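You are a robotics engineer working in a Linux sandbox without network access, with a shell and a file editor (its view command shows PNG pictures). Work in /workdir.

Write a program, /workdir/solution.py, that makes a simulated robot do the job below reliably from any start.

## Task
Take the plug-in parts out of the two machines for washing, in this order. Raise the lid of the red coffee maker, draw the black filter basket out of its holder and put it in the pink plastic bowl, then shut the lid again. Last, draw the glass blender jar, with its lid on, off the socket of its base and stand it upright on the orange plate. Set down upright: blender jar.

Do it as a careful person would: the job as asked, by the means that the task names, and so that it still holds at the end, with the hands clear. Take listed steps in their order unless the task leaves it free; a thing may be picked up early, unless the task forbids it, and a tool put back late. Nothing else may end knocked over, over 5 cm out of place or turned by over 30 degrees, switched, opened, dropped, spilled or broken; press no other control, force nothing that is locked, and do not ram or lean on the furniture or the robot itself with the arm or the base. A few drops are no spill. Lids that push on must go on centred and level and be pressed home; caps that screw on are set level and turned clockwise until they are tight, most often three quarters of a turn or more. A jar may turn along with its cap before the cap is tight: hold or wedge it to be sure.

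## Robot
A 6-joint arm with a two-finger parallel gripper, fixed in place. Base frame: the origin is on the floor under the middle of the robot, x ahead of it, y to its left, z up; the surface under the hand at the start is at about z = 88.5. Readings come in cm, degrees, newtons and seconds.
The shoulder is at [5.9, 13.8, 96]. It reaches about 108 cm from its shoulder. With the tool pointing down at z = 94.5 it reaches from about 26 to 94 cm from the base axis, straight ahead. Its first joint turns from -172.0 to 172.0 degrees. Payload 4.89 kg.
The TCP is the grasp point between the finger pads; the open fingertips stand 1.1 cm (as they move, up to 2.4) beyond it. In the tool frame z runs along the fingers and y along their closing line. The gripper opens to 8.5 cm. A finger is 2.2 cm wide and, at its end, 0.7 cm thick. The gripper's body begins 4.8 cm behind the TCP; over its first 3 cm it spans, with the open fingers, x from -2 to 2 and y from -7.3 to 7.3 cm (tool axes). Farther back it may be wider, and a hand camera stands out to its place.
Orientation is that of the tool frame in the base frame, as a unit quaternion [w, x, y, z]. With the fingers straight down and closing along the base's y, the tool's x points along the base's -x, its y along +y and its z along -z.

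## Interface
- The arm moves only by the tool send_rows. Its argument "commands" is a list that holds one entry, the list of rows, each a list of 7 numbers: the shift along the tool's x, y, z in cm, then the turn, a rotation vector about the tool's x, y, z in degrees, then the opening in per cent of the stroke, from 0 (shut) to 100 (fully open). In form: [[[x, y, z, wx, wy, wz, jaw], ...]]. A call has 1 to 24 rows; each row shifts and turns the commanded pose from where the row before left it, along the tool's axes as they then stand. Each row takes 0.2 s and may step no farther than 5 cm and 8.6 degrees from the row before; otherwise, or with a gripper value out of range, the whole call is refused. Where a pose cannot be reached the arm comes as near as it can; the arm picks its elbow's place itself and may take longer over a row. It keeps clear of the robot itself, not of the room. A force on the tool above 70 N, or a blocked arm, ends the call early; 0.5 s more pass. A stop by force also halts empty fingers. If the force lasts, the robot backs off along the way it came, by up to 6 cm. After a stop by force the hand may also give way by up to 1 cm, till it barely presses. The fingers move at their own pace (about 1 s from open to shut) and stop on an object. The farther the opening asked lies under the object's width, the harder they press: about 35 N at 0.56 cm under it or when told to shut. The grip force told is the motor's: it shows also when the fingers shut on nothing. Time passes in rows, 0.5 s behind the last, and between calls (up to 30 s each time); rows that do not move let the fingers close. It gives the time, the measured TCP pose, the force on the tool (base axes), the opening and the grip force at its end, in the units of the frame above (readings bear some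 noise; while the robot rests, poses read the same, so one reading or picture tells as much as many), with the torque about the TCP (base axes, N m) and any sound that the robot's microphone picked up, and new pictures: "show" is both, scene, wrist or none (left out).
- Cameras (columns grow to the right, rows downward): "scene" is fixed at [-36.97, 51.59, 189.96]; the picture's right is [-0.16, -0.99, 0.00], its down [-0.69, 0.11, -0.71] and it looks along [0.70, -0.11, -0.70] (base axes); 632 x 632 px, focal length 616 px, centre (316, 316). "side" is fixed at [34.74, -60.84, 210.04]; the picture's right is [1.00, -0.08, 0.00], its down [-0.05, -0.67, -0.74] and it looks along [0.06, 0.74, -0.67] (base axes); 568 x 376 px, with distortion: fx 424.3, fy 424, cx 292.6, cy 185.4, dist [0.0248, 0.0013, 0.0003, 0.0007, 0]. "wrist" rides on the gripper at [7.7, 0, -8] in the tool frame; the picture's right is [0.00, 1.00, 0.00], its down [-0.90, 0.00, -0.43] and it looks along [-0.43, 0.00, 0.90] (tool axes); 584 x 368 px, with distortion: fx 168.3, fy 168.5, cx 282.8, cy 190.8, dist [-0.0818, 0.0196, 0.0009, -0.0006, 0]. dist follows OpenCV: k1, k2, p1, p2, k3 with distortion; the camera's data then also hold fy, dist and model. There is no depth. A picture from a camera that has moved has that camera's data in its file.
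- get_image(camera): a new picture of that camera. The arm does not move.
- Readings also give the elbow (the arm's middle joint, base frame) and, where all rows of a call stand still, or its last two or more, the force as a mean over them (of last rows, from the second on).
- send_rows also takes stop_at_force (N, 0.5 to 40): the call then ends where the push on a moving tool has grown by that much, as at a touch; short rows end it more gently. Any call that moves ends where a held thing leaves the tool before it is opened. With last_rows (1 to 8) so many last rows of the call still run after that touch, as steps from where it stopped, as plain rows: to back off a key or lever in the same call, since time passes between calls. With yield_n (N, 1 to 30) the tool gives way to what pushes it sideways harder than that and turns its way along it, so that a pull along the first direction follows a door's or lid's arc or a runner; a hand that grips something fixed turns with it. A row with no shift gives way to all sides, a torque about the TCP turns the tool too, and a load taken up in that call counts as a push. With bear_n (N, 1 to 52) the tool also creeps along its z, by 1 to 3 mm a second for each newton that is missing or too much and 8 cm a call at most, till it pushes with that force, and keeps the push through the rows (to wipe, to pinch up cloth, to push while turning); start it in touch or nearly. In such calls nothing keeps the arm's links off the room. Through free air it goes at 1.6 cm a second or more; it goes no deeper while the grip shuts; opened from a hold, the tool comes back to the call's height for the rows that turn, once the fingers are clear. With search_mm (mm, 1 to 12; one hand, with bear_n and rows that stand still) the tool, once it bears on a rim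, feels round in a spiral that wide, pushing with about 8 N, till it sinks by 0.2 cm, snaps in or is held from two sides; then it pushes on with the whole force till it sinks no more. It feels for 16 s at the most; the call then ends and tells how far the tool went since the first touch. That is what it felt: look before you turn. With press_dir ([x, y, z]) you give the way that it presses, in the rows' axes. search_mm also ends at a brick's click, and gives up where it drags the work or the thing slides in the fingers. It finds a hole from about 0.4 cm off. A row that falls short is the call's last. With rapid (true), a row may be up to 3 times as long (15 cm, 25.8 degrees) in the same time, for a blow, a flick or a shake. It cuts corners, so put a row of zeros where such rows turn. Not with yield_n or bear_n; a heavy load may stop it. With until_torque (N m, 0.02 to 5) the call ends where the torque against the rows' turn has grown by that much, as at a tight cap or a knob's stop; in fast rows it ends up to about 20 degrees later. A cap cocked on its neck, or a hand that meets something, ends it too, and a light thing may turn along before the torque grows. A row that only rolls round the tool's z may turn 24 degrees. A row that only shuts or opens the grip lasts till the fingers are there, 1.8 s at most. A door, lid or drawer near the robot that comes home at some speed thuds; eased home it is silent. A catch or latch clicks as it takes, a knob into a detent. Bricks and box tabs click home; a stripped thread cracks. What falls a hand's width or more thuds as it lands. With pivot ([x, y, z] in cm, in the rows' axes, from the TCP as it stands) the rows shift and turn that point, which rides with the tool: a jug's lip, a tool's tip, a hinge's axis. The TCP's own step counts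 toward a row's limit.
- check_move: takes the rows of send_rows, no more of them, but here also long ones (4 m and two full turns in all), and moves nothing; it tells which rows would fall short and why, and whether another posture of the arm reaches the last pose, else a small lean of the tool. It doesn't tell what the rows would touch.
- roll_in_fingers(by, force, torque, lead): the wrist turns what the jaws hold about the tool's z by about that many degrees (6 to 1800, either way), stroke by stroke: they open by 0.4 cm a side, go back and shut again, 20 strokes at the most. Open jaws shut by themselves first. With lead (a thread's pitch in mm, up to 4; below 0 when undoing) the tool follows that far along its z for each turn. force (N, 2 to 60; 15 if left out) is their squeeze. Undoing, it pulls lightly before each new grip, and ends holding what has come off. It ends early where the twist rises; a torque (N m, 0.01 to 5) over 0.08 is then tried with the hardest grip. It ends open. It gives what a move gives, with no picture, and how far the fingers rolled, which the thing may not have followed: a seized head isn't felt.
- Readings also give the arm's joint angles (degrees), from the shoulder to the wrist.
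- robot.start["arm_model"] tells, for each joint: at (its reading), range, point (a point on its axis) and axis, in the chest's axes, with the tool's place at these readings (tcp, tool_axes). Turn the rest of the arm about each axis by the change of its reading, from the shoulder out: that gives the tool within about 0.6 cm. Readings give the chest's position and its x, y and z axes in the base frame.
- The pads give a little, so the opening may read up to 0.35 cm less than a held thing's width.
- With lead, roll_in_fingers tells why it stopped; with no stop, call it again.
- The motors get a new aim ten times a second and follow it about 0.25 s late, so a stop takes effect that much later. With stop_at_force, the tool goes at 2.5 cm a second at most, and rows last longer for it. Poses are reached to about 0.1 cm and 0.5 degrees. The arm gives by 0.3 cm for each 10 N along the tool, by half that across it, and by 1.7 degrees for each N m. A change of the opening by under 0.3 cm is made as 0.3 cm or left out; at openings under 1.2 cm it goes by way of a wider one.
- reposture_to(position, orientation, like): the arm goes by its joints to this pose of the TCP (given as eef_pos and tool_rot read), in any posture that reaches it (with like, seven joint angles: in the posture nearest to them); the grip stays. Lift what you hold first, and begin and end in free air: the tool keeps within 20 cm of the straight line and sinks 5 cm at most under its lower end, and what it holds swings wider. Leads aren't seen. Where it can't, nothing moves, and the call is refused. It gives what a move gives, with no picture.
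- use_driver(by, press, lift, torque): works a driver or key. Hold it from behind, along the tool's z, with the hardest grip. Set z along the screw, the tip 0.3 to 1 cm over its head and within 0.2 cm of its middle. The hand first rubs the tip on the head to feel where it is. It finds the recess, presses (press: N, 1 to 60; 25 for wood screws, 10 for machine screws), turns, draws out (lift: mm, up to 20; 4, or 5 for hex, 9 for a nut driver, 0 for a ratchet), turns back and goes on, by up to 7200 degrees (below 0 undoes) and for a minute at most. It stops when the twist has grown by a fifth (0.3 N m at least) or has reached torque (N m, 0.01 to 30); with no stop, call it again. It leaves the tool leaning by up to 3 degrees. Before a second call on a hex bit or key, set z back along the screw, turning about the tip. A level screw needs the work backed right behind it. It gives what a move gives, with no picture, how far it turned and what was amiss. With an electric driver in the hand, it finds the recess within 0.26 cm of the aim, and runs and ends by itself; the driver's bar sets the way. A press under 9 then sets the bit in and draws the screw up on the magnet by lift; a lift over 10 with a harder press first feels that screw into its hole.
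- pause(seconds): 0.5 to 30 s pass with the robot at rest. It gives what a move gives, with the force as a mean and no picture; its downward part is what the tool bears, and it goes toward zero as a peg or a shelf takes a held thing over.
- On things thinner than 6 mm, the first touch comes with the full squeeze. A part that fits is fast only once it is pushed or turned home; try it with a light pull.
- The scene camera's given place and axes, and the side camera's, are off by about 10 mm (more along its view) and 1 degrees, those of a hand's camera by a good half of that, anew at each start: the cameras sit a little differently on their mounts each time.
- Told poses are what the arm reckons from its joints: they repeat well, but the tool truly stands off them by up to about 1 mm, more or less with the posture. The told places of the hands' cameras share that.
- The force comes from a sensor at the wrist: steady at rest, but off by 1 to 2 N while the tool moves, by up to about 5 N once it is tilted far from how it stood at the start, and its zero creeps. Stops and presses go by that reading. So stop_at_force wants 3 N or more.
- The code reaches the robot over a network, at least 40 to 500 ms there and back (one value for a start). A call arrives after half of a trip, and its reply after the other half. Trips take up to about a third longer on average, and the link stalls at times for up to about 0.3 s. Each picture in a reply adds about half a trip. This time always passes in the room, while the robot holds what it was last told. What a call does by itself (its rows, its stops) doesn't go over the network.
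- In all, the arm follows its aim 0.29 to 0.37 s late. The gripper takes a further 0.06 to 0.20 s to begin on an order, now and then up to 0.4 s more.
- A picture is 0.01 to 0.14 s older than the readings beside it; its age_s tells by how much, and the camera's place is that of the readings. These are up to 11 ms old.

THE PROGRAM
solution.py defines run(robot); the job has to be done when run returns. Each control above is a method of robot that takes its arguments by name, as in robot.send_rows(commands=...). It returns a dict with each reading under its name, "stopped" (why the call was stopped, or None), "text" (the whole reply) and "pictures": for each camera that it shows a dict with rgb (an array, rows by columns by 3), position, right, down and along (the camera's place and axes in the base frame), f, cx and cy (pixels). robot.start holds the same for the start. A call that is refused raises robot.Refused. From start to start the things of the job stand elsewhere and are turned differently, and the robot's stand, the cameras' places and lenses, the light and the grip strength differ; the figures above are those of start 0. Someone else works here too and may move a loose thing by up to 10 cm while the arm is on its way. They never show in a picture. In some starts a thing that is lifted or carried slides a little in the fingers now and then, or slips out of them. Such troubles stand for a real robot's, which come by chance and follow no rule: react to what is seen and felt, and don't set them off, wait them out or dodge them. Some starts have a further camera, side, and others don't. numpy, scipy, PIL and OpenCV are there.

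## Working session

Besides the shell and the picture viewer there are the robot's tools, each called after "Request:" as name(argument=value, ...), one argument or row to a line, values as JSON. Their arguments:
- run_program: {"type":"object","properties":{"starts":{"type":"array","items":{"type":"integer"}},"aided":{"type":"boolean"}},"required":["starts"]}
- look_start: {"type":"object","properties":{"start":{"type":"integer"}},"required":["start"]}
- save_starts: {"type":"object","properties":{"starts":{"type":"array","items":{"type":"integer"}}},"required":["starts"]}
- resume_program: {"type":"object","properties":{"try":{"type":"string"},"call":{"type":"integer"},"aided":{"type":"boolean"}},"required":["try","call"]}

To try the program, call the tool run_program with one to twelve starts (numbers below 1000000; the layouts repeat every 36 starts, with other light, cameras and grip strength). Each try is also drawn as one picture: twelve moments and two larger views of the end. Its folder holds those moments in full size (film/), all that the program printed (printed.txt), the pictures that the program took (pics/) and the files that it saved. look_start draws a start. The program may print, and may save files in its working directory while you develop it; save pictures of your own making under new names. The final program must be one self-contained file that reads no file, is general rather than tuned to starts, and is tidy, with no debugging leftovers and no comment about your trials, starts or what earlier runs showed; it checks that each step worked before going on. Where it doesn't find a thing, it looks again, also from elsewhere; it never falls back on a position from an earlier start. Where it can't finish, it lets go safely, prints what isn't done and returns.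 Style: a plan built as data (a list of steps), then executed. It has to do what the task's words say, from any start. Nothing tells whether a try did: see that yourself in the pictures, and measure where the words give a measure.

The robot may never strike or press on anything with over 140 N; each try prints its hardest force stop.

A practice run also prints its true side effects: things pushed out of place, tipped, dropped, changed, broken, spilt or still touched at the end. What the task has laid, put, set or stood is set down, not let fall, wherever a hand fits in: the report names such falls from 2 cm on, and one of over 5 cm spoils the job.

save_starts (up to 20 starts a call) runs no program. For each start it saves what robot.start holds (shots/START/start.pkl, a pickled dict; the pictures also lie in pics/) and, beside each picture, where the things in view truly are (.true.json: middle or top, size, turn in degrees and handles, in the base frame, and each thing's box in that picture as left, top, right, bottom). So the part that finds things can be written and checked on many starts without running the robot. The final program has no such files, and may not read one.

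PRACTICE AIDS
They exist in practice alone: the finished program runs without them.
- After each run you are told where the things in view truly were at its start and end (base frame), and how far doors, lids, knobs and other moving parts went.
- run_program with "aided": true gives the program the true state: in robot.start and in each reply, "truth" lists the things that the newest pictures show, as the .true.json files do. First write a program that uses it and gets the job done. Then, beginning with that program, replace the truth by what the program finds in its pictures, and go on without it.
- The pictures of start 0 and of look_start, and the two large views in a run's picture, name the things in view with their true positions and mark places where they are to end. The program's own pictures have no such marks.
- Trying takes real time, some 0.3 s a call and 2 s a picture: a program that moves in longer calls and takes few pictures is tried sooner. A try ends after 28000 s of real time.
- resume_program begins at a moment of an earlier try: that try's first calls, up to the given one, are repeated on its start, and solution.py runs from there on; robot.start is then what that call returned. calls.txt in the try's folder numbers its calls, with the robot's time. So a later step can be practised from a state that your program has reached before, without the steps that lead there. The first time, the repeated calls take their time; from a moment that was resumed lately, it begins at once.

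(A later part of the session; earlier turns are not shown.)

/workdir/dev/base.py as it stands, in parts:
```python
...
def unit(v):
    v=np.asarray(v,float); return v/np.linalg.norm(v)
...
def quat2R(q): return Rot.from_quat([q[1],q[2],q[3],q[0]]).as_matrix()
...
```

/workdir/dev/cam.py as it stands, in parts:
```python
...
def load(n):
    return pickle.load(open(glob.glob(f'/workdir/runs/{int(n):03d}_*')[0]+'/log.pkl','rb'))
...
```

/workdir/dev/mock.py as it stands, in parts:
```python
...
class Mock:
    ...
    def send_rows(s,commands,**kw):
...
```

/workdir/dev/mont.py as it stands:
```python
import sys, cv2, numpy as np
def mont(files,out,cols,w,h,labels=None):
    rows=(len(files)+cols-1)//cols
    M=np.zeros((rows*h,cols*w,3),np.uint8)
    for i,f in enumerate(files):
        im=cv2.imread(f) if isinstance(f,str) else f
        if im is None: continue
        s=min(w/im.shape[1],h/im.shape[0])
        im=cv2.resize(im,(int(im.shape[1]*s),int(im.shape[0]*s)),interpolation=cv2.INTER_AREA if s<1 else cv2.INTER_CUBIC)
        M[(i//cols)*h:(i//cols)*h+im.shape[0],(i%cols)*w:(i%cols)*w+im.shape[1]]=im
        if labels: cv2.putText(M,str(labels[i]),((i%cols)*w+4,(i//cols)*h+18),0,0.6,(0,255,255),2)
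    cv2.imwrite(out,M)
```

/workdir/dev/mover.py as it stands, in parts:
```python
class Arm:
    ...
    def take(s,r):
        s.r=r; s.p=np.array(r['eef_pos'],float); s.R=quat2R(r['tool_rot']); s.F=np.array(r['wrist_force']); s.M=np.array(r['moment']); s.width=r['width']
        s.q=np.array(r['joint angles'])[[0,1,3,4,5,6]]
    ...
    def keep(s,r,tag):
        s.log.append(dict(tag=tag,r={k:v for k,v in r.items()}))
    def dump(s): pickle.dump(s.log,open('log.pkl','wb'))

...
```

```bash
cd /workdir; for s in 9 10 15; do echo == $s; cut -c1-230 runs/007_start$s/printed.txt | sed -n '/^jin/,$p' | sed 's/ q \[.*\] stop/ stop/' | cut -c1-190; done
```

```text
== 9
jin t 142.4 p [ 84.97 -29.34 119.25] err [-0.01 -0.07  0.03] rot 0.20 F [ 3.1 -0.2  1.9] M [ 0.23  0.38 -0.31] w 3.04 0.1 stop None []
jgrip t 144.3 p [ 84.94 -29.38 119.26] F [ 1.5 -2.4  2.1] M [ 0.22  0.36 -0.25] w 1.56 24.0 None
jlift t 147.8 p [ 84.96 -29.3  122.45] err [ 0.02  0.08 -0.01] rot 0.58 F [ 3.3 -0.6 -8. ] M [ 0.77 -0.12 -0.31] w 1.72 23.6 stop None []
    TRUE {'name': 'blender jar', 'centre': [80.9, -34.8, 116.3], 'yaw': 54.0, 'tilt': 7, 'foot_top_z': [103.3, 129.2]}
    TRUE {'name': 'blender base', 'centre': [81.0, -37.8, 95.8], 'yaw': -117.0, 'tilt': 0, 'foot_top_z': [88.5, 103.2]}
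jback t 151.5 p [ 68.94 -21.18 122.49] err [ 0.02 -0.05  0.04] rot 0.23 F [ 3.2 -0.6 -8.1] M [ 0.75 -0.12 -0.29] w 1.8 23.7 stop None []
    TRUE {'name': 'blender jar', 'centre': [65.0, -26.5, 116.2], 'yaw': 54.0, 'tilt': 9, 'foot_top_z': [103.0, 129.3]}
choose (np.float64(4.458688325525742), -40, array([-18.54595332, -11.06292743, 135.5824746 , 153.07912858,
       140.45868833,  54.77257916]))
jhigh t 156.2 p [ 42.53 -17.76 119.21] err [-0.01  0.04 -0.01] rot 0.35 F [ 2.6 -1.5 -9.7] M [ 0.25 -0.5  -0.32] w 1.84 23.9 stop None []
    TRUE {'name': 'blender jar', 'centre': [36.2, -19.2, 112.7], 'yaw': 14.0, 'tilt': 10, 'foot_top_z': [99.4, 126.0]}
jover t 159.3 p [ 42.55 -17.83 110.76] err [ 0.01 -0.03  0.04] rot 0.42 F [ 2.  -1.  -8.9] M [ 0.3  -0.53 -0.24] w 1.84 24.2 stop None []
    TRUE {'name': 'blender jar', 'centre': [36.2, -19.3, 104.3], 'yaw': 15.0, 'tilt': 10, 'foot_top_z': [91.0, 117.6]}
jover2 t 161.6 p [ 42.46 -17.78 110.7 ] err [-0.08  0.02 -0.02] rot 0.15 F [ 2.  -0.4 -8.5] M [ 0.31 -0.53 -0.25] w 1.84 23.8 stop None []
jtouch t 165.2 p [ 42.55 -17.82 107.53] err [ 0.01 -0.02  2.81] rot 0.48 F [ 2.4 -1.5 -9.2] M [ 0.36 -0.55 -0.29] w 1.59 24.0 stop stopped in row 13: the force on the tool changed by as much
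    TRUE {'name': 'blender jar', 'centre': [35.8, -19.9, 101.5], 'yaw': 18.0, 'tilt': 6, 'foot_top_z': [88.8, 114.2]}
    TRUE {'name': 'plastic plate', 'centre': [33.9, -21.9, 89.5], 'yaw': 138.0, 'tilt': 0, 'foot_top_z': [88.5, 90.5]}
jsettle t 167.3 p [ 42.55 -17.78 107.49] err [0.   0.04 0.11] rot 0.19 F [ 2.4 -1.7 -6. ] M [ 0.32 -0.34 -0.29] w 1.59 23.8 stop None []
jsettle t 169.1 p [ 42.51 -17.75 107.5 ] err [-0.04  0.03  0.16] rot 0.44 F [ 4.1 -0.9 -1.8] M [ 0.15 -0.16 -0.34] w 1.59 23.7 stop None []
jsettle t 171.0 p [ 42.52 -17.75 107.4 ] err [0.01 0.   0.05] rot 0.16 F [ 4.5 -0.1  0.7] M [ 0.13 -0.06 -0.35] w 1.59 24.0 stop None []
grip t 173.8 p [ 42.6  -17.67 107.38] F [ 3.4 -0.7 -0.2] M [ 0.17  0.16 -0.37] w 1.72 0.2 None
jopen t 175.4 p [ 42.62 -17.64 107.39] F [ 4.2 -1.1  0.6] M [ 0.22  0.23 -0.37] w 3.16 0.0 None
    TRUE {'name': 'blender jar', 'centre': [35.4, -19.1, 101.2], 'yaw': 18.0, 'tilt': 3, 'foot_top_z': [89.0, 113.4]}
joff t 178.8 p [ 42.27 -13.69 109.99] err [-0.14 -0.22 -0.15] rot 0.68 F [ 3.1 -1.4 -0.4] M [ 0.11  0.23 -0.4 ] w 3.2 0.1 stop None []
jend t 180.3 p [ 42.04  -9.57 116.81] err [-0.01 -0.03  0.04] rot 0.19 F [ 2.7 -1.9 -0.2] M [ 0.17  0.21 -0.37] w 3.2 0.1 stop None []
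    TRUE {'name': 'blender jar', 'centre': [35.6, -19.0, 101.1], 'yaw': 20.0, 'tilt': 2, 'foot_top_z': [89.1, 113.1]}
    TRUE {'name': 'plastic plate', 'centre': [33.8, -21.9, 89.5], 'yaw': 138.0, 'tilt': 0, 'foot_top_z': [88.5, 90.5]}
== 10
jin t 122.5 p [ 80.75  39.37 119.27] err [-0.   -0.07  0.05] rot 0.37 F [ 0.9 -0.4 -0.1] M [-0.02  0.06  0.01] w 3.08 0.1 stop None []
jgrip t 124.0 p [ 80.76  39.32 119.27] F [ 1.1 -2.6  0.1] M [-0.03  0.06  0.01] w 1.57 33.9 None
jlift t 127.2 p [ 80.73  39.44 122.44] err [-0.03  0.12 -0.03] rot 0.48 F [ 1.1 -0.9 -9.6] M [0.81 0.18 0.08] w 1.59 34.1 stop None []
    TRUE {'name': 'blender jar', 'centre': [82.3, 32.4, 116.7], 'yaw': 101.0, 'tilt': 4, 'foot_top_z': [104.3, 129.0]}
    TRUE {'name': 'blender base', 'centre': [84.0, 30.5, 95.8], 'yaw': -72.0, 'tilt': 0, 'foot_top_z': [88.5, 103.2]}
jback t 130.4 p [ 63.61  33.82 122.43] err [-0.   -0.06 -0.01] rot 0.00 F [ 1.3 -0.7 -9.3] M [0.8  0.24 0.05] w 1.59 33.9 stop None []
    TRUE {'name': 'blender jar', 'centre': [65.1, 26.8, 116.7], 'yaw': 101.0, 'tilt': 4, 'foot_top_z': [104.3, 129.1]}
choose (4.0, -40, array([  7.32916729,  -6.31692243, 135.80093408, 173.49625209,
       128.96330899,  33.05262561]))
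jhigh t 135.3 p [ 51.64   4.01 119.3 ] err [-0.03 -0.03  0.08] rot 0.42 F [ 0.7  0.4 -8.7] M [ 0.7  -0.26 -0.1 ] w 1.59 34.0 stop None []
    TRUE {'name': 'blender jar', 'centre': [48.3, -2.3, 113.6], 'yaw': 61.0, 'tilt': 4, 'foot_top_z': [101.2, 126.0]}
jover t 138.0 p [ 51.64   4.07 110.72] err [-0.03  0.03 -0.  ] rot 0.53 F [ 0.   0.2 -8.4] M [ 0.73 -0.31 -0.03] w 1.59 33.9 stop None []
    TRUE {'name': 'blender jar', 'centre': [48.2, -2.2, 105.0], 'yaw': 61.0, 'tilt': 5, 'foot_top_z': [92.5, 117.5]}
jover2 t 139.8 p [ 51.73   4.06 110.71] err [ 0.06  0.02 -0.01] rot 0.12 F [ 0.  -0.4 -8.8] M [ 0.75 -0.35  0.02] w 1.59 33.5 stop None []
jtouch t 142.9 p [ 51.78   4.03 107.76] err [ 0.11 -0.01  3.04] rot 0.62 F [-0.2 -0.4 -6.7] M [ 0.4  -0.28 -0.02] w 1.57 34.1 stop stopped in row 13: the force on the tool changed by as much
    TRUE {'name': 'blender jar', 'centre': [48.3, -2.3, 101.5], 'yaw': 63.0, 'tilt': 7, 'foot_top_z': [88.9, 114.1]}
    TRUE {'name': 'plastic plate', 'centre': [48.4, -4.9, 89.5], 'yaw': -157.0, 'tilt': 0, 'foot_top_z': [88.5, 90.5]}
jsettle t 144.6 p [ 51.74   4.01 107.8 ] err [-0.04 -0.02  0.19] rot 0.28 F [ 0.4  0.8 -4.6] M [ 0.51 -0.32  0.02] w 1.57 33.5 stop None []
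jsettle t 146.2 p [ 51.68   4.12 107.71] err [-0.06  0.11  0.06] rot 0.54 F [ 0.6  1.4 -0.6] M [ 0.24 -0.33  0.07] w 1.57 33.7 stop None []
grip t 148.8 p [ 51.6    4.25 107.75] F [0.9 1.4 1.4] M [ 0.05  0.03 -0.04] w 1.73 0.9 None
jopen t 150.2 p [ 51.65   4.25 107.69] F [0.8 2.  0.2] M [-0.03  0.07 -0.14] w 3.21 0.1 None
    TRUE {'name': 'blender jar', 'centre': [47.4, -1.9, 101.3], 'yaw': 59.0, 'tilt': 3, 'foot_top_z': [89.0, 113.5]}
joff t 153.3 p [ 48.63   6.7  110.32] err [ 0.05 -0.4  -0.1 ] rot 1.44 F [ 0.8 -0.5 -0.1] M [ 0.04  0.06 -0.03] w 3.21 0.1 stop None []
jend t 154.5 p [ 45.5    9.54 117.07] err [-0.06  0.05 -0.04] rot 0.00 F [ 0.7 -0.3 -0.3] M [ 0.01  0.02 -0.06] w 3.21 0.1 stop None []
    TRUE {'name': 'blender jar', 'centre': [47.8, -1.6, 101.1], 'yaw': 60.0, 'tilt': 2, 'foot_top_z': [89.1, 113.1]}
    TRUE {'name': 'plastic plate', 'centre': [48.4, -4.9, 89.5], 'yaw': -157.0, 'tilt': 0, 'foot_top_z': [88.5, 90.5]}
== 15
jin t 119.3 p [ 85.77  44.47 119.26] err [0.02 0.03 0.04] rot 0.54 F [ 0.6  1.6 -1.1] M [-0.22 -0.16 -0.11] w 3.04 0.2 stop None []
jgrip t 120.6 p [ 85.77  44.39 119.22] F [ 1.1 -0.8 -0.8] M [-0.26 -0.11 -0.16] w 1.56 26.3 None
jlift t 123.8 p [ 85.79  44.58 122.37] err [ 0.02  0.19 -0.05] rot 0.26 F [  1.2   1.1 -10.1] M [ 0.6  -0.01 -0.05] w 1.63 26.4 stop None []
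    TRUE {'name': 'blender jar', 'centre': [86.7, 37.5, 116.6], 'yaw': 98.0, 'tilt': 6, 'foot_top_z': [103.9, 129.2]}
    TRUE {'name': 'blender base', 'centre': [89.0, 35.5, 95.8], 'yaw': -72.0, 'tilt': 0, 'foot_top_z': [88.5, 103.2]}
jback t 126.9 p [ 68.65  38.99 122.35] err [-0.02 -0.03 -0.02] rot 0.11 F [ 2.3  1.4 -9.5] M [ 0.57  0.16 -0.1 ] w 1.63 26.1 stop None []
    TRUE {'name': 'blender jar', 'centre': [69.7, 32.0, 116.5], 'yaw': 99.0, 'tilt': 6, 'foot_top_z': [103.8, 129.1]}
choose (5.0, -50, array([ 11.49987722,  -9.15180546, 135.50183734, 159.82903394,
       137.89668532,  48.28402545]))
jhigh t 132.5 p [ 48.21   3.91 119.22] err [ 0.03 -0.02 -0.  ] rot 0.50 F [ 4.1  1.4 -9.6] M [ 0.29 -0.26 -0.46] w 1.63 26.0 stop None []
    TRUE {'name': 'blender jar', 'centre': [43.7, -1.5, 113.3], 'yaw': 49.0, 'tilt': 6, 'foot_top_z': [100.7, 125.9]}
jover t 135.0 p [ 48.22   3.92 110.78] err [ 0.04 -0.01  0.06] rot 0.25 F [ 3.2  1.2 -9.4] M [ 0.33 -0.36 -0.36] w 1.63 25.5 stop None []
    TRUE {'name': 'blender jar', 'centre': [43.6, -1.4, 104.9], 'yaw': 49.0, 'tilt': 6, 'foot_top_z': [92.2, 117.6]}
jover2 t 136.6 p [ 48.16   3.92 110.7 ] err [-0.02 -0.01 -0.02] rot 0.25 F [ 3.8  1.  -9.4] M [ 0.36 -0.31 -0.41] w 1.63 25.6 stop None []
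jtouch t 139.9 p [ 48.18   4.02 107.32] err [0.   0.09 2.6 ] rot 0.32 F [ 3.7  0.5 -9.9] M [ 0.43 -0.36 -0.37] w 1.6 25.1 stop stopped in row 14: the force on the tool changed by as much as 
    TRUE {'name': 'blender jar', 'centre': [43.7, -1.5, 101.5], 'yaw': 50.0, 'tilt': 5, 'foot_top_z': [89.0, 114.0]}
    TRUE {'name': 'plastic plate', 'centre': [43.4, -4.3, 89.5], 'yaw': 73.0, 'tilt': 0, 'foot_top_z': [88.5, 90.5]}
jsettle t 141.4 p [ 48.11   3.99 107.24] err [-0.07 -0.03  0.07] rot 0.00 F [ 3.3  0.  -9.2] M [ 0.38 -0.37 -0.28] w 1.6 25.7 stop None []
jsettle t 142.9 p [ 48.17   4.03 107.15] err [0.06 0.04 0.06] rot 0.36 F [ 4.2  1.7 -5.4] M [ 0.13 -0.21 -0.39] w 1.6 25.7 stop None []
jsettle t 144.4 p [ 48.12   4.03 107.04] err [-0.05  0.    0.04] rot 0.32 F [ 4.   3.3 -2.3] M [-0.16 -0.15 -0.43] w 1.6 25.4 stop None []
jsettle t 145.9 p [ 48.15   3.99 106.97] err [ 0.03 -0.04  0.08] rot 0.22 F [ 3.7  4.1 -0.9] M [-0.23 -0.13 -0.43] w 1.6 25.8 stop None []
grip t 147.9 p [ 48.16   4.02 107.02] F [ 3.8  1.7 -0.7] M [-0.3   0.19 -0.44] w 1.71 0.1 None
jopen t 149.2 p [ 48.18   4.04 106.93] F [4.9 1.5 0.2] M [-0.19  0.27 -0.4 ] w 3.15 0.0 None
    TRUE {'name': 'blender jar', 'centre': [43.1, -1.4, 101.2], 'yaw': 49.0, 'tilt': 2, 'foot_top_z': [89.1, 113.2]}
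joff t 151.9 p [ 45.51   7.21 109.52] err [-0.15 -0.16 -0.15] rot 1.17 F [ 3.6  0.4 -1.2] M [-0.25  0.15 -0.35] w 3.19 0.1 stop None []
jend t 153.0 p [ 42.93  10.41 116.34] err [-0.01 -0.06  0.04] rot 0.16 F [ 3.5  0.7 -0.5] M [-0.2   0.18 -0.37] w 3.19 0.2 stop None []
    TRUE {'name': 'blender jar', 'centre': [43.4, -1.2, 101.1], 'yaw': 49.0, 'tilt': 1, 'foot_top_z': [89.1, 113.0]}
    TRUE {'name': 'plastic plate', 'centre': [43.4, -4.3, 89.5], 'yaw': 73.0, 'tilt': 0, 'foot_top_z': [88.5, 90.5]}
```

```bash
cd /workdir; cat > dev/show.py <<'EOF'
import sys,pickle,glob,cv2,numpy as np
from mont import mont
run=glob.glob(f'/workdir/runs/*{sys.argv[1]}')[0]
L=pickle.load(open(run+'/log.pkl','rb'))
cam=sys.argv[2]; tags=sys.argv[3].split(',') if len(sys.argv)>3 and sys.argv[3]!='all' else None
cols=int(sys.argv[4]) if len(sys.argv)>4 else 2
W=int(sys.argv[5]) if len(sys.argv)>5 else 876
ims=[];lab=[]
for e in L:
    if cam in e['r']['pictures'] and (tags is None or e['tag'] in tags):
        im=e['r']['pictures'][cam]['rgb'][...,::-1]
        if cam=='wrist': im=im[::-1,::-1]
        im=(255*(im/255.)**0.7).astype(np.uint8)
        ims.append(np.ascontiguousarray(im)); lab.append(e['tag'])
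mont(ims,'/workdir/dev/m1.png',cols,W,int(W*ims[0].shape[0]/ims[0].shape[1]),lab)
EOF
cd dev; python show.py 007_start0 wrist jpre,jnear,jlift,jback,jtouch,jopen 2 760
```

```text
(no output)
```

View /workdir/dev/m1.png

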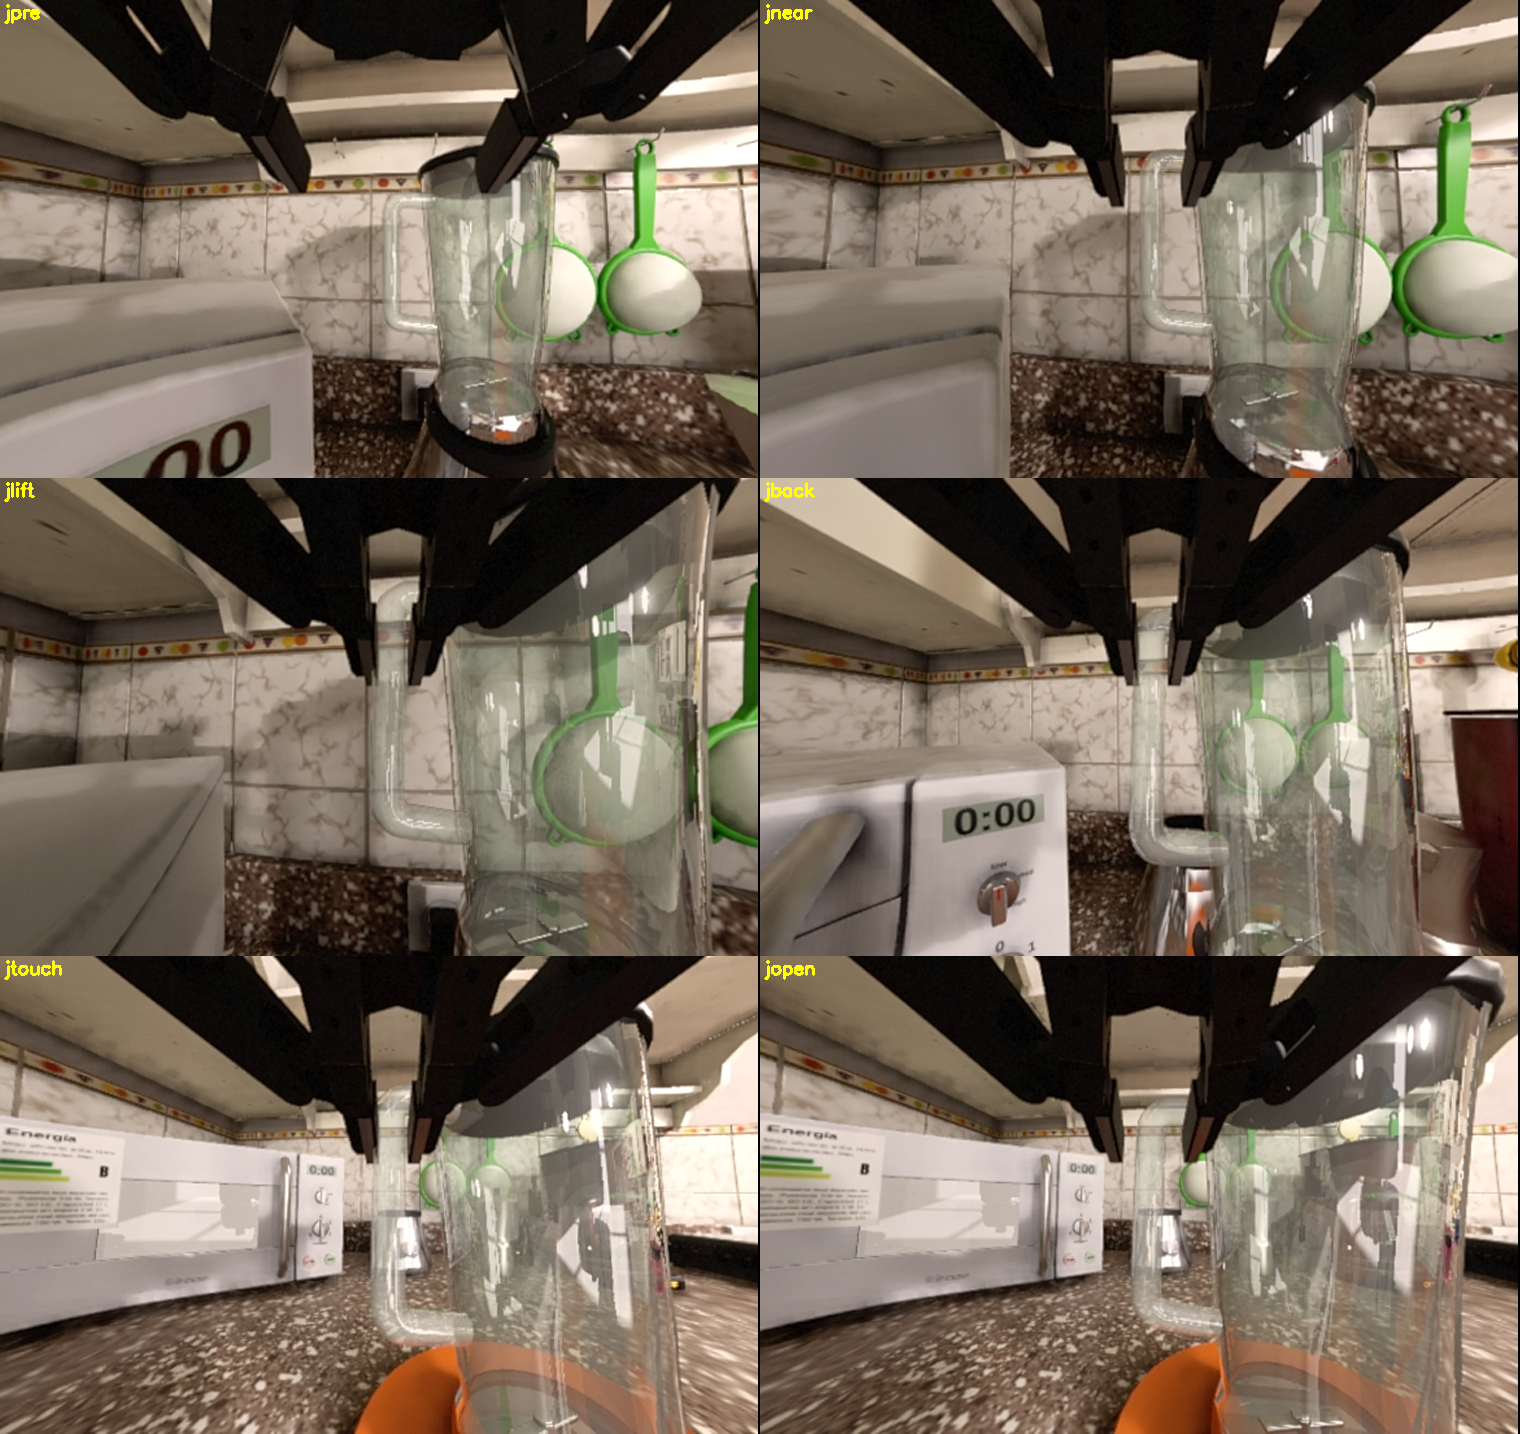

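```bash
cd /workdir; tail -22 runs/007_start0/calls.txt | cut -c1-200; cd dev; python - <<'EOF'
import pickle
L=pickle.load(open('../runs/007_start0/log.pkl','rb'))
for e in L:
    if e['tag'] in('jnear','jlift','jback'):
        print(e['tag'],e['r']['text'][:900]); print([t for t in e['r']['truth'] if 'blender' in t['name']]); print()
EOF
```

```text
40 114.5 s send_rows
41 117.0 s send_rows
42 118.2 s send_rows
43 119.7 s send_rows
44 121.3 s send_rows
45 124.5 s send_rows
46 126.8 s send_rows
47 128.7 s send_rows
48 130.2 s send_rows
49 133.2 s send_rows
50 135.0 s send_rows
51 138.3 s send_rows
52 141.8 s send_rows
53 146.5 s send_rows
54 149.4 s send_rows
55 151.3 s send_rows
56 153.7 s send_rows
57 155.5 s send_rows
58 157.3 s send_rows
59 158.8 s send_rows
60 160.3 s send_rows
61 162.6 s send_rows
jnear t: 130.2
eef_pos: [30.14, 92.15, 120.86]
tool_rot: [0.503, -0.358, 0.749, 0.242]
wrist_force: [-3.0, 1.5, -0.7]
moment: [-0.01, -0.21, -0.45]
width: 3.08
finger_force: 0.0
joint angles: [72.0, 47.2, 0.0, 48.7, 162.3, 109.2, 8.3]
elbow: [14.88, 29.9, 124.9]
joints allow a turn about the tool's z of: [160.0, -180.0]
chest position: [0.03, 0.01, 96.0]
chest axes: [[1.0, 0.0, 0.0], [0.0, 1.0, 0.0], [0.0, 0.0, 1.0]]
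[{'name': 'blender jar', 'centre': [39.7, 92.4, 113.8], 'size': [16.1, 11.8, 23.5], 'yaw': 153.0, 'tilt': 0, 'foot_top_z': [102.0, 125.5], 'handles': [[33.3, 95.7, 117.5]]}, {'name': 'blender lid', 'centre': [41.4, 91.6, 126.4], 'size': [13.0, 13.0, 4.2], 'yaw': -27.0, 'tilt': 0, 'foot_top_z': [124.3, 128.5], 'handles': [[41.4, 91.6, 127.5]]}, {'name': 'blender rotor', 'centre': [41.4, 91.6, 105.5], 'moves': 'turns', 'axis': [0.0, 0.0, 1.0], 'pivot': [41.4, 91.6, 105.3], 'now': 0.0, 'shut_open': [0.0, 360.0]}, {'name': 'blender dial', 'centre': [38.0, 84.8, 94.9], 'handles': [[37.7, 84.3, 95.1]], 'moves': 'turns', 'axis': [0.43, 0.85, -0.3], 'pivot': [38.3, 85.5, 94.7], 'now': 0.0, 'shut_open': [0.0, 120.0]}, {'name': 'blender base', 'centre': [41.4, 91.6, 95.8], 'size': [16.8, 16.8, 14.7], 'yaw': -27.0, 'tilt': 0, 'foot_top_z': [88.5, 103.2]}, {'name': 'blender base plug', 'centre': [47.3, 103.8, 94.5], 'size': [3.6, 4.0, 4.3], 'yaw': -45.0, 'tilt': 90, 'foot_top_z': [92.5, 96.5]}]

jlift t: 138.3
eef_pos: [32.84, 95.72, 121.9]
tool_rot: [0.502, -0.356, 0.75, 0.244]
wrist_force: [-2.8, 1.4, -2.7]
mean force: [-2.92, 1.39, -3.29]
moment: [0.25, 0.46, -0.41]
width: 1.6
finger_force: 34.8
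joint angles: [71.0, 55.4, 0.0, 32.0, 153.9, 108.1, 8.3]
elbow: [16.8, 33.33, 120.2]
joints allow a turn about the tool's z of: [160.0, -180.0]
chest position: [0.04, 0.02, 96.0]
chest axes: [[1.0, 0.0, -0.0001], [0.0, 1.0, -0.0002], [0.0001, 0.0002, 1.0]]
[{'name': 'blender jar', 'centre': [39.4, 92.8, 115.1], 'size': [16.1, 11.8, 23.5], 'yaw': 154.0, 'tilt': 3, 'foot_top_z': [102.7, 127.4], 'handles': [[33.1, 96.1, 119.1]]}, {'name': 'blender lid', 'centre': [41.9, 92.3, 127.6], 'size': [13.0, 13.0, 4.2], 'yaw': -27.0, 'tilt': 3, 'foot_top_z': [125.0, 130.3], 'handles': [[41.9, 92.3, 128.7]]}, {'name': 'blender rotor', 'centre': [40.7, 91.8, 106.7], 'moves': 'turns', 'axis': [0.06, 0.02, 1.0], 'pivot': [40.6, 91.8, 106.6], 'now': -0.1, 'shut_open': [0.0, 360.0]}, {'name': 'blender base', 'centre': [41.4, 91.6, 95.8], 'size': [16.8, 16.8, 14.7], 'yaw': -27.0, 'tilt': 0, 'foot_top_z': [88.5, 103.2]}, {'name': 'blender dial', 'centre': [38.0, 84.8, 94.9], 'handles': [[37.7, 84.3, 95.1]], 'moves': 'turns', 'axis': [0.43, 0.85, -0.3], 'pivot': [38.3, 85.5, 94.7], 'now': 0.0, 'shut_open': [0.0, 120.0]}, {'name': 'blender base plug', 'centre': [47.3, 103.8, 94.5], 'size': [3.6, 4.0, 4.3], 'yaw': -45.0, 'tilt': 90, 'foot_top_z': [92.5, 96.5]}, {'name': 'blender base cord', 'centre': [45.9, 101.7, 89.6], 'corners': [[46.8, 103.2, 89.4], [45.4, 99.4, 90.0], [45.4, 99.4, 90.0], [46.8, 103.2, 89.4]], 'top_z': 91.5}]

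jback t: 141.8
eef_pos: [24.62, 79.67, 122.04]
tool_rot: [0.5, -0.353, 0.752, 0.244]
wrist_force: [-2.6, 2.0, -3.8]
mean force: [-2.83, 1.28, -4.11]
moment: [0.19, 0.53, -0.41]
width: 1.6
finger_force: 35.0
joint angles: [73.4, 27.2, 0.0, 80.2, 173.4, 110.4, 9.7]
elbow: [10.9, 18.78, 133.8]
joints allow a turn about the tool's z of: [160.0, -180.0]
chest position: [0.04, 0.02, 96.0]
chest axes: [[1.0, 0.0, -0.0001], [0.0, 1.0, -0.0002], [0.0001, 0.0002, 1.0]]
[{'name': 'blender jar', 'centre': [31.4, 77.6, 113.9], 'size': [16.1, 11.8, 23.5], 'yaw': 162.0, 'tilt': 6, 'foot_top_z': [101.1, 126.7], 'handles': [[24.8, 80.0, 118.1]]}, {'name': 'blender lid', 'centre': [34.3, 77.9, 126.4], 'size': [13.0, 13.0, 4.2], 'yaw': -18.0, 'tilt': 6, 'foot_top_z': [123.3, 129.5], 'handles': [[34.4, 78.0, 127.5]]}, {'name': 'blender rotor', 'centre': [32.4, 76.5, 105.6], 'moves': 'turns', 'axis': [0.09, 0.06, 0.99], 'pivot': [32.4, 76.5, 105.4], 'now': -0.1, 'shut_open': [0.0, 360.0]}, {'name': 'blender dial', 'centre': [38.0, 84.8, 94.9], 'handles': [[37.7, 84.3, 95.1]], 'moves': 'turns', 'axis': [0.43, 0.85, -0.3], 'pivot': [38.3, 85.5, 94.7], 'now': 0.0, 'shut_open': [0.0, 120.0]}, {'name': 'blender base', 'centre': [41.4, 91.6, 95.8], 'size': [16.8, 16.8, 14.7], 'yaw': -27.0, 'tilt': 0, 'foot_top_z': [88.5, 103.2]}]
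```

```bash
cd /workdir; cat > dev/x4.py <<'EOF'
UP=np.array([0,0,1.])
def run(robot):
    a=Arm(robot); a.jaw=0
    def st(tag):
        r=robot.send_rows(commands=[[[0,0,0,0,0,0,a.jaw]]*3],show='wrist'); a.take(r); a.keep(r,tag)
        j=[t for t in r['truth'] if t['name']=='blender jar'][0]
        print('  >>',tag,r['t'],a.p,'F',r.get('mean force'),'M',a.M,a.width,j['handles'],j['yaw'],j['tilt'],j['foot_top_z'])
    import io,contextlib
    def go(*x,**k):
        with contextlib.redirect_stdout(io.StringIO()): a.go(*x,**k)
    p0=a.p.copy(); R=a.R.copy()
    st('0')
    for z in (.6,1.2,2,3,4,5):
        go(p0+z*UP,R,step=.4); st('up%.1f'%z)
    for z in (3,1.5,.5):
        go(p0+z*UP,R,step=.4,stop_at_force=6); st('dn%.1f'%z)
    a.dump()
EOF
cat dev/base.py dev/mover.py dev/x4.py > solution.py
```

```text
(no output)
```

Request:
resume_program(
  try="007_start0",
  call=50,
  aided=true,
)

```text
start 0: the program ran to its end; ended at 165 s after 19 calls; force stops 0; side effects: blender jar is still touched; picture: runs/008_start0/film.png
truly, at the start (base frame, cm): coffee maker lid middle [73.4, 54.7, 120.2], turned to 8.8 degrees (shut 0.0, open 82.0); filter basket middle [71.4, 52.3, 113.0], turned -39.0 degrees; plastic bowl middle [56.7, 11.6, 91.8], turned -127.0 degrees; blender jar middle [39.7, 92.4, 113.8], turned 153.0 degrees; plastic plate middle [17.1, 51.8, 89.5], turned -154.0 degrees; crockery cupboard middle door middle [43.7, 38.4, 178.5], turned to 70.0 degrees (shut 0.0, open 100.0)
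truly, at the end (base frame, cm): coffee maker lid middle [73.4, 54.7, 118.7], turned to -0.0 degrees (shut 0.0, open 82.0); filter basket middle [56.3, 11.0, 94.2], turned -39.0 degrees; plastic bowl middle [56.6, 11.5, 91.8], turned -127.0 degrees; blender jar middle [39.4, 92.5, 115.0], turned 156.0 degrees; plastic plate middle [17.1, 51.8, 89.5], turned -154.0 degrees; blender lid middle [42.1, 92.8, 127.5], turned -23.0 degrees; blender rotor middle [40.5, 91.0, 106.7], turned to 0.9 degrees (shut 0.0, open 360.0); microwave power dial middle [19.4, 90.3, 106.3], turned to 0.0 degrees (shut 0.0, open 140.0); microwave time dial middle [19.4, 90.2, 100.0], turned to -0.0 degrees (shut 0.0, open 240.0); strainer middle [58.3, 89.5, 119.1], turned -45.0 degrees; blender base middle [41.4, 91.6, 95.8], turned -27.0 degrees; microwave start button middle [21.6, 90.6, 93.7], slid to -0.0 (shut 0.0, open 0.3); blender base plug middle [47.3, 103.8, 94.5], turned -45.0 degrees; microwave stop button middle [17.4, 91.1, 93.7], slid to -0.0 (shut 0.0, open 0.3); blender base cord middle [45.9, 101.7, 89.6]; coffee cup middle [37.0, 96.2, 158.8], turned -62.0 degrees
truly, parts that move: coffee maker lid turns from 0 (shut) to 82 (open) degrees: 8.8 at the start, -0 to 79.9 on the way, -0 at the end; crockery cupboard middle door turns from 0 (shut) to 100 (open) degrees: 70 at the start, 70 to 70 on the way, 70 at the end; coffee maker switch slides from 0 (shut) to 3 (open) mm: -0 at the start, -0 to -0 on the way, -0 at the end; squeezer arm turns from 0 (shut) to 130 (open) degrees: 0 at the start, 0 to 0 on the way, 0 at the end; sandwich maker lid turns from 0 (shut) to 100 (open) degrees: -0 at the start, -0 to -0 on the way, -0 at the end; cutlery chest upper drawer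 slides from 0 (shut) to 380 (open) mm: 0 at the start, 0 to 0 on the way, 0 at the end; blender rotor turns from 0 (shut) to 360 (open) degrees: 0 at the start, 0 to 0.9 on the way, 0.9 at the end; microwave power dial turns from 0 (shut) to 140 (open) degrees: 0 at the start, 0 to 0 on the way, 0 at the end
  >> 0 136.5 [ 32.87  95.57 119.09] F [-0.88, -0.01, -0.65] M [-0.01 -0.19 -0.45] 1.56 [[33.2, 95.8, 117.5]] 153.0 0 [102.0, 125.6]
  >> up0.6 139.5 [ 32.97  95.63 119.14] F [0.08, -0.74, -9.3] M [-0.04 -0.14 -0.45] 1.56 [[33.3, 95.9, 117.5]] 153.0 0 [102.0, 125.6]
  >> up1.2 142.6 [ 32.87  95.6  120.23] F [0.6, 0.03, -10.58] M [ 0.07 -0.07 -0.43] 1.56 [[33.2, 95.8, 118.6]] 153.0 0 [103.1, 126.7]
  >> up2.0 145.8 [ 32.71  95.58 121.53] F [-2.75, 1.61, -9.69] M [ 0.27  0.48 -0.45] 1.67 [[32.9, 95.9, 119.5]] 152.0 6 [102.5, 127.9]
  >> up3.0 148.7 [ 32.87  95.59 122.1 ] F [-2.84, 1.28, -9.63] M [ 0.29  0.53 -0.41] 1.67 [[33.0, 95.8, 119.5]] 154.0 5 [102.7, 127.9]
  >> up4.0 151.8 [ 32.86  95.51 123.24] F [-2.68, 1.47, -9.64] M [ 0.31  0.52 -0.38] 1.67 [[33.0, 95.7, 120.0]] 156.0 6 [103.2, 128.6]
  >> up5.0 155.0 [ 32.84  95.54 124.04] F [-2.91, 1.49, -10.0] M [ 0.33  0.44 -0.45] 1.67 [[32.9, 95.7, 120.8]] 156.0 7 [103.7, 129.3]
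  >> dn3.0 158.5 [ 32.86  95.54 122.19] F [-2.35, 1.88, -5.51] M [ 0.2   0.33 -0.44] 1.6 [[33.0, 95.6, 118.9]] 156.0 6 [102.4, 127.5]
  >> dn1.5 161.6 [ 32.85  95.55 122.18] F [-2.66, 2.06, -6.64] M [ 0.3   0.31 -0.46] 1.6 [[33.0, 95.7, 118.9]] 156.0 6 [102.4, 127.5]
  >> dn0.5 164.7 [ 32.84  95.59 122.18] F [-2.42, 1.49, -7.73] M [ 0.27  0.31 -0.43] 1.6 [[33.0, 95.7, 118.9]] 156.0 6 [102.4, 127.5]
```

```bash
cd /workdir/dev; python - <<'EOF'
import pickle,numpy as np
from base import *
np.set_printoptions(precision=1,suppress=True)
for run in ['007_start0','008_start0','007_start9','007_start10','007_start15']:
    L=pickle.load(open(f'../runs/{run}/log.pkl','rb')); print(run)
    for e in L:
        if not(e['tag'][0]=='j' or run[2]=='8') or e['tag'].startswith('jar'): continue
        r=e['r']; T={t['name']:t for t in r['truth']}
        if 'blender rotor' not in T or 'blender lid' not in T: print(e['tag'],'-'); continue
        R=quat2R(r['tool_rot']); p=np.array(r['eef_pos'])
        y=R[:,1]*[1,1,0]; y=unit(y); f=np.cross(y,[0,0,1]); B=np.c_[f,y,[0,0,1]]
        ro=np.array(T['blender rotor']['centre']); li=np.array(T['blender lid']['centre']); h=np.array(T['blender jar']['handles'][0])
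        ax=unit(li-ro)@B
        print('%-7s'%e['tag'],'tilt fwd/left',np.degrees(ax[:2]),'rotor',(ro-p)@B,'lid',(li-p)@B,'handle',(h-p)@B,'w',r['width'],'M',np.round(np.array(r['moment'])@B,2).tolist())
EOF
```

```text
007_start0
jpre    tilt fwd/left [0. 0.] rotor [ 11.4  -9.1 -17.2] lid [11.4 -9.1  3.7] handle [ 9.4 -0.3 -5.2] w 8.51 M [-0.13, -0.06, -0.37]
jnear   tilt fwd/left [0. 0.] rotor [  6.6  -9.1 -15.4] lid [ 6.6 -9.1  5.5] handle [ 4.7 -0.2 -3.4] w 3.08 M [-0.17, -0.12, -0.45]
jlift   tilt fwd/left [ 3.1 -1.7] rotor [  1.9  -8.6 -15.2] lid [ 3.  -9.2  5.7] handle [ 0.5  0.  -2.8] w 1.6 M [0.52, 0.09, -0.41]
jback   tilt fwd/left [ 6.3 -1.6] rotor [  2.5  -8.  -16.4] lid [ 4.7 -8.6  4.4] handle [ 0.4  0.1 -3.9] w 1.6 M [0.53, 0.19, -0.41]
jhigh   tilt fwd/left [ 6.7 -1.3] rotor [  2.2  -8.2 -16.4] lid [ 4.6 -8.7  4.5] handle [ 0.4  0.  -3.9] w 1.6 M [0.56, 0.15, -0.4]
jover   tilt fwd/left [ 7.1 -1. ] rotor [  2.   -8.3 -16.3] lid [ 4.6 -8.7  4.5] handle [ 0.4  0.  -3.9] w 1.6 M [0.56, 0.15, -0.4]
jtouch  tilt fwd/left [6.2 0.2] rotor [  2.3  -8.6 -16.1] lid [ 4.5 -8.6  4.7] handle [ 0.4 -0.1 -3.9] w 1.6 M [0.04, -0.24, -0.4]
jopen   tilt fwd/left [ 0.5 -1. ] rotor [  2.8  -8.8 -16.4] lid [ 3.  -9.2  4.5] handle [ 1.9 -0.  -4.3] w 3.25 M [-0.14, -0.07, -0.4]
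jend -
008_start0
0       tilt fwd/left [0.  0.4] rotor [  2.2  -9.1 -13.6] lid [ 2.2 -8.9  7.3] handle [ 0.4 -0.1 -1.6] w 1.56 M [-0.15, -0.11, -0.45]
up0.6   tilt fwd/left [ 0.4 -0. ] rotor [  2.1  -9.  -13.6] lid [ 2.2 -9.   7.4] handle [ 0.4 -0.1 -1.6] w 1.56 M [-0.13, -0.06, -0.45]
up1.2   tilt fwd/left [0.2 0.2] rotor [  2.2  -9.1 -13.6] lid [ 2.3 -9.   7.4] handle [ 0.4 -0.1 -1.6] w 1.56 M [-0.01, -0.1, -0.43]
up2.0   tilt fwd/left [ 3.9 -3.9] rotor [  1.2  -8.  -14.7] lid [ 2.6 -9.4  6.2] handle [ 0.4  0.1 -2. ] w 1.67 M [0.54, 0.09, -0.45]
up3.0   tilt fwd/left [ 4.6 -2.6] rotor [  1.4  -8.3 -15.1] lid [ 3.1 -9.2  5.7] handle [ 0.2  0.  -2.6] w 1.67 M [0.59, 0.11, -0.41]
up4.0   tilt fwd/left [ 6.4 -1.9] rotor [  1.2  -8.5 -15.7] lid [ 3.5 -9.2  5.1] handle [ 0.2  0.  -3.2] w 1.67 M [0.6, 0.08, -0.38]
up5.0   tilt fwd/left [ 6.3 -3. ] rotor [  1.2  -8.2 -15.8] lid [ 3.5 -9.3  5. ] handle [ 0.2  0.1 -3.2] w 1.67 M [0.55, 0.02, -0.45]
dn3.0   tilt fwd/left [ 6.4 -0.5] rotor [  1.3  -8.8 -15.5] lid [ 3.6 -9.   5.3] handle [ 0.1 -0.1 -3.3] w 1.6 M [0.38, 0.05, -0.44]
dn1.5   tilt fwd/left [ 6.6 -0.3] rotor [  1.3  -8.8 -15.5] lid [ 3.7 -8.9  5.3] handle [ 0.2 -0.  -3.3] w 1.6 M [0.43, -0.04, -0.46]
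dn0.5   tilt fwd/left [ 6.6 -0.3] rotor [  1.2  -8.8 -15.5] lid [ 3.7 -9.   5.3] handle [ 0.2 -0.1 -3.3] w 1.6 M [0.41, -0.02, -0.43]
007_start9
jpre    tilt fwd/left [0. 0.] rotor [ 11.5  -8.8 -19.1] lid [11.5 -8.8  1.8] handle [ 8.4 -0.3 -7.1] w 8.48 M [-0.02, 0.28, -0.16]
jnear   tilt fwd/left [0. 0.] rotor [  7.3  -8.7 -16.3] lid [ 7.3 -8.7  4.6] handle [ 4.2 -0.2 -4.3] w 3.04 M [-0.04, 0.42, -0.21]
jlift   tilt fwd/left [ 6.1 -4.2] rotor [  0.7  -7.9 -14.5] lid [ 2.9 -9.5  6.2] handle [ 0.2  0.1 -1.8] w 1.72 M [0.61, 0.48, -0.31]
jback   tilt fwd/left [ 6.4 -5.6] rotor [  0.7  -7.5 -14.7] lid [ 3.  -9.6  6. ] handle [ 0.2  0.2 -1.8] w 1.8 M [0.6, 0.47, -0.29]
jhigh   tilt fwd/left [ 7.3 -6.4] rotor [  0.4  -7.3 -14.9] lid [ 3.  -9.6  5.7] handle [ 0.2  0.3 -1.8] w 1.84 M [0.51, 0.22, -0.32]
jover   tilt fwd/left [ 7.3 -6.4] rotor [  0.5  -7.3 -14.9] lid [ 3.1 -9.6  5.7] handle [ 0.2  0.2 -1.8] w 1.84 M [0.55, 0.27, -0.24]
jtouch  tilt fwd/left [ 6.2 -1.4] rotor [  1.3  -8.4 -14.3] lid [ 3.6 -8.9  6.5] handle [ 0.2  0.  -1.9] w 1.59 M [0.57, 0.34, -0.29]
jopen   tilt fwd/left [ 1.3 -2. ] rotor [  1.3  -8.7 -14.5] lid [ 1.8 -9.4  6.4] handle [-0.8 -0.4 -2.1] w 3.16 M [-0.22, 0.23, -0.37]
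jend    tilt fwd/left [ 1.1 -0.3] rotor [  9.4  -8.6 -24. ] lid [ 9.8 -8.7 -3.1] handle [  7.    0.  -11.8] w 3.2 M [-0.2, 0.18, -0.37]
007_start10
jpre    tilt fwd/left [0. 0.] rotor [ 11.5  -8.9 -19.1] lid [11.5 -8.9  1.8] handle [ 8.4 -0.3 -7.1] w 8.53 M [0.03, 0.04, 0.08]
jnear   tilt fwd/left [0. 0.] rotor [  7.4  -8.8 -16.3] lid [ 7.4 -8.8  4.6] handle [ 4.3 -0.2 -4.3] w 3.08 M [0.02, 0.04, 0.07]
jlift   tilt fwd/left [ 3.9 -1.2] rotor [  1.7  -8.6 -14. ] lid [ 3.1 -9.   6.9] handle [ 0.4 -0.  -1.7] w 1.59 M [0.8, 0.21, 0.08]
jback   tilt fwd/left [ 3.9 -1.2] rotor [  1.6  -8.6 -14. ] lid [ 3.1 -9.   6.8] handle [ 0.4 -0.  -1.7] w 1.59 M [0.79, 0.27, 0.05]
jhigh   tilt fwd/left [ 4.2 -0.6] rotor [  1.5  -8.7 -14. ] lid [ 3.1 -8.9  6.9] handle [ 0.3  0.  -1.7] w 1.59 M [0.7, 0.27, -0.1]
jover   tilt fwd/left [ 5.  -0.6] rotor [  1.3  -8.7 -14. ] lid [ 3.2 -8.9  6.8] handle [ 0.4 -0.  -1.8] w 1.59 M [0.75, 0.26, -0.03]
jtouch  tilt fwd/left [7. 0.] rotor [  1.1  -8.8 -14.6] lid [ 3.6 -8.8  6.2] handle [ 0.2 -0.  -2.4] w 1.57 M [0.48, 0.06, -0.02]
jopen   tilt fwd/left [ 1.2 -2.6] rotor [  1.1  -8.8 -14.8] lid [ 1.6 -9.7  6.1] handle [-0.4 -0.4 -2.4] w 3.21 M [-0.07, 0.03, -0.14]
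jend    tilt fwd/left [1.6 0.3] rotor [  9.3  -8.5 -24.3] lid [ 9.9 -8.4 -3.3] handle [  7.8   0.5 -12.2] w 3.21 M [-0.01, 0.02, -0.06]
007_start15
jpre    tilt fwd/left [0. 0.] rotor [ 11.6  -8.7 -19. ] lid [11.6 -8.7  1.9] handle [ 8.4 -0.1 -7. ] w 8.51 M [-0.23, -0.13, -0.13]
jnear   tilt fwd/left [0. 0.] rotor [  7.3  -8.9 -16.3] lid [ 7.3 -8.9  4.6] handle [ 4.2 -0.3 -4.3] w 3.04 M [-0.21, 0.0, -0.13]
jlift   tilt fwd/left [ 6.1 -1.7] rotor [  0.6  -8.6 -14.1] lid [ 2.9 -9.2  6.7] handle [ 0.3  0.  -1.8] w 1.63 M [0.6, 0.01, -0.05]
jback   tilt fwd/left [ 5.8 -2. ] rotor [  0.8  -8.5 -14.1] lid [ 2.9 -9.2  6.7] handle [ 0.3  0.  -1.8] w 1.63 M [0.56, 0.18, -0.1]
jhigh   tilt fwd/left [ 5.3 -2.1] rotor [  1.   -8.4 -14.2] lid [ 2.9 -9.2  6.6] handle [ 0.3  0.1 -1.8] w 1.63 M [0.38, 0.07, -0.46]
jover   tilt fwd/left [ 5.7 -2. ] rotor [  0.9  -8.5 -14.2] lid [ 3.  -9.2  6.6] handle [ 0.3  0.  -1.8] w 1.63 M [0.49, 0.04, -0.36]
jtouch  tilt fwd/left [ 4.9 -1.3] rotor [  1.2  -8.5 -14.1] lid [ 3.  -9.   6.7] handle [ 0.3  0.  -1.8] w 1.6 M [0.55, 0.12, -0.37]
jopen   tilt fwd/left [ 1.  -1.4] rotor [  1.4  -9.  -14.1] lid [ 1.7 -9.5  6.9] handle [-0.2 -0.3 -1.8] w 3.15 M [-0.33, 0.01, -0.4]
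jend    tilt fwd/left [1.1 0.9] rotor [  9.6  -8.7 -23.5] lid [10.  -8.4 -2.6] handle [  8.1   0.4 -11.6] w 3.19 M [-0.27, -0.05, -0.37]
```

```bash
cd /workdir/dev; python - <<'EOF'
import pickle
L=pickle.load(open('../runs/007_start9/log.pkl','rb')); print([e['tag'] for e in L])
EOF
python show.py 007_start9 wrist high-35,high5,high45,down30,down-20,cm-22,cm25,cmfront,open0,open1,bpre,bout 3 584
```

```text
['high45', 'high5', 'high-35', 'down-20', 'down30', 'cm-22', 'cm25', 'cmfront', 'open0', 'open1', 'bpre', 'bout', 'bhigh', 'bover', 'bset', 'boff', 'ppre', 'poff', 'shut', 'jar18', 'jar-18', 'jpre', 'jnear', 'jlift', 'jback', 'jhigh', 'jover', 'jtouch', 'jopen', 'jend']
```

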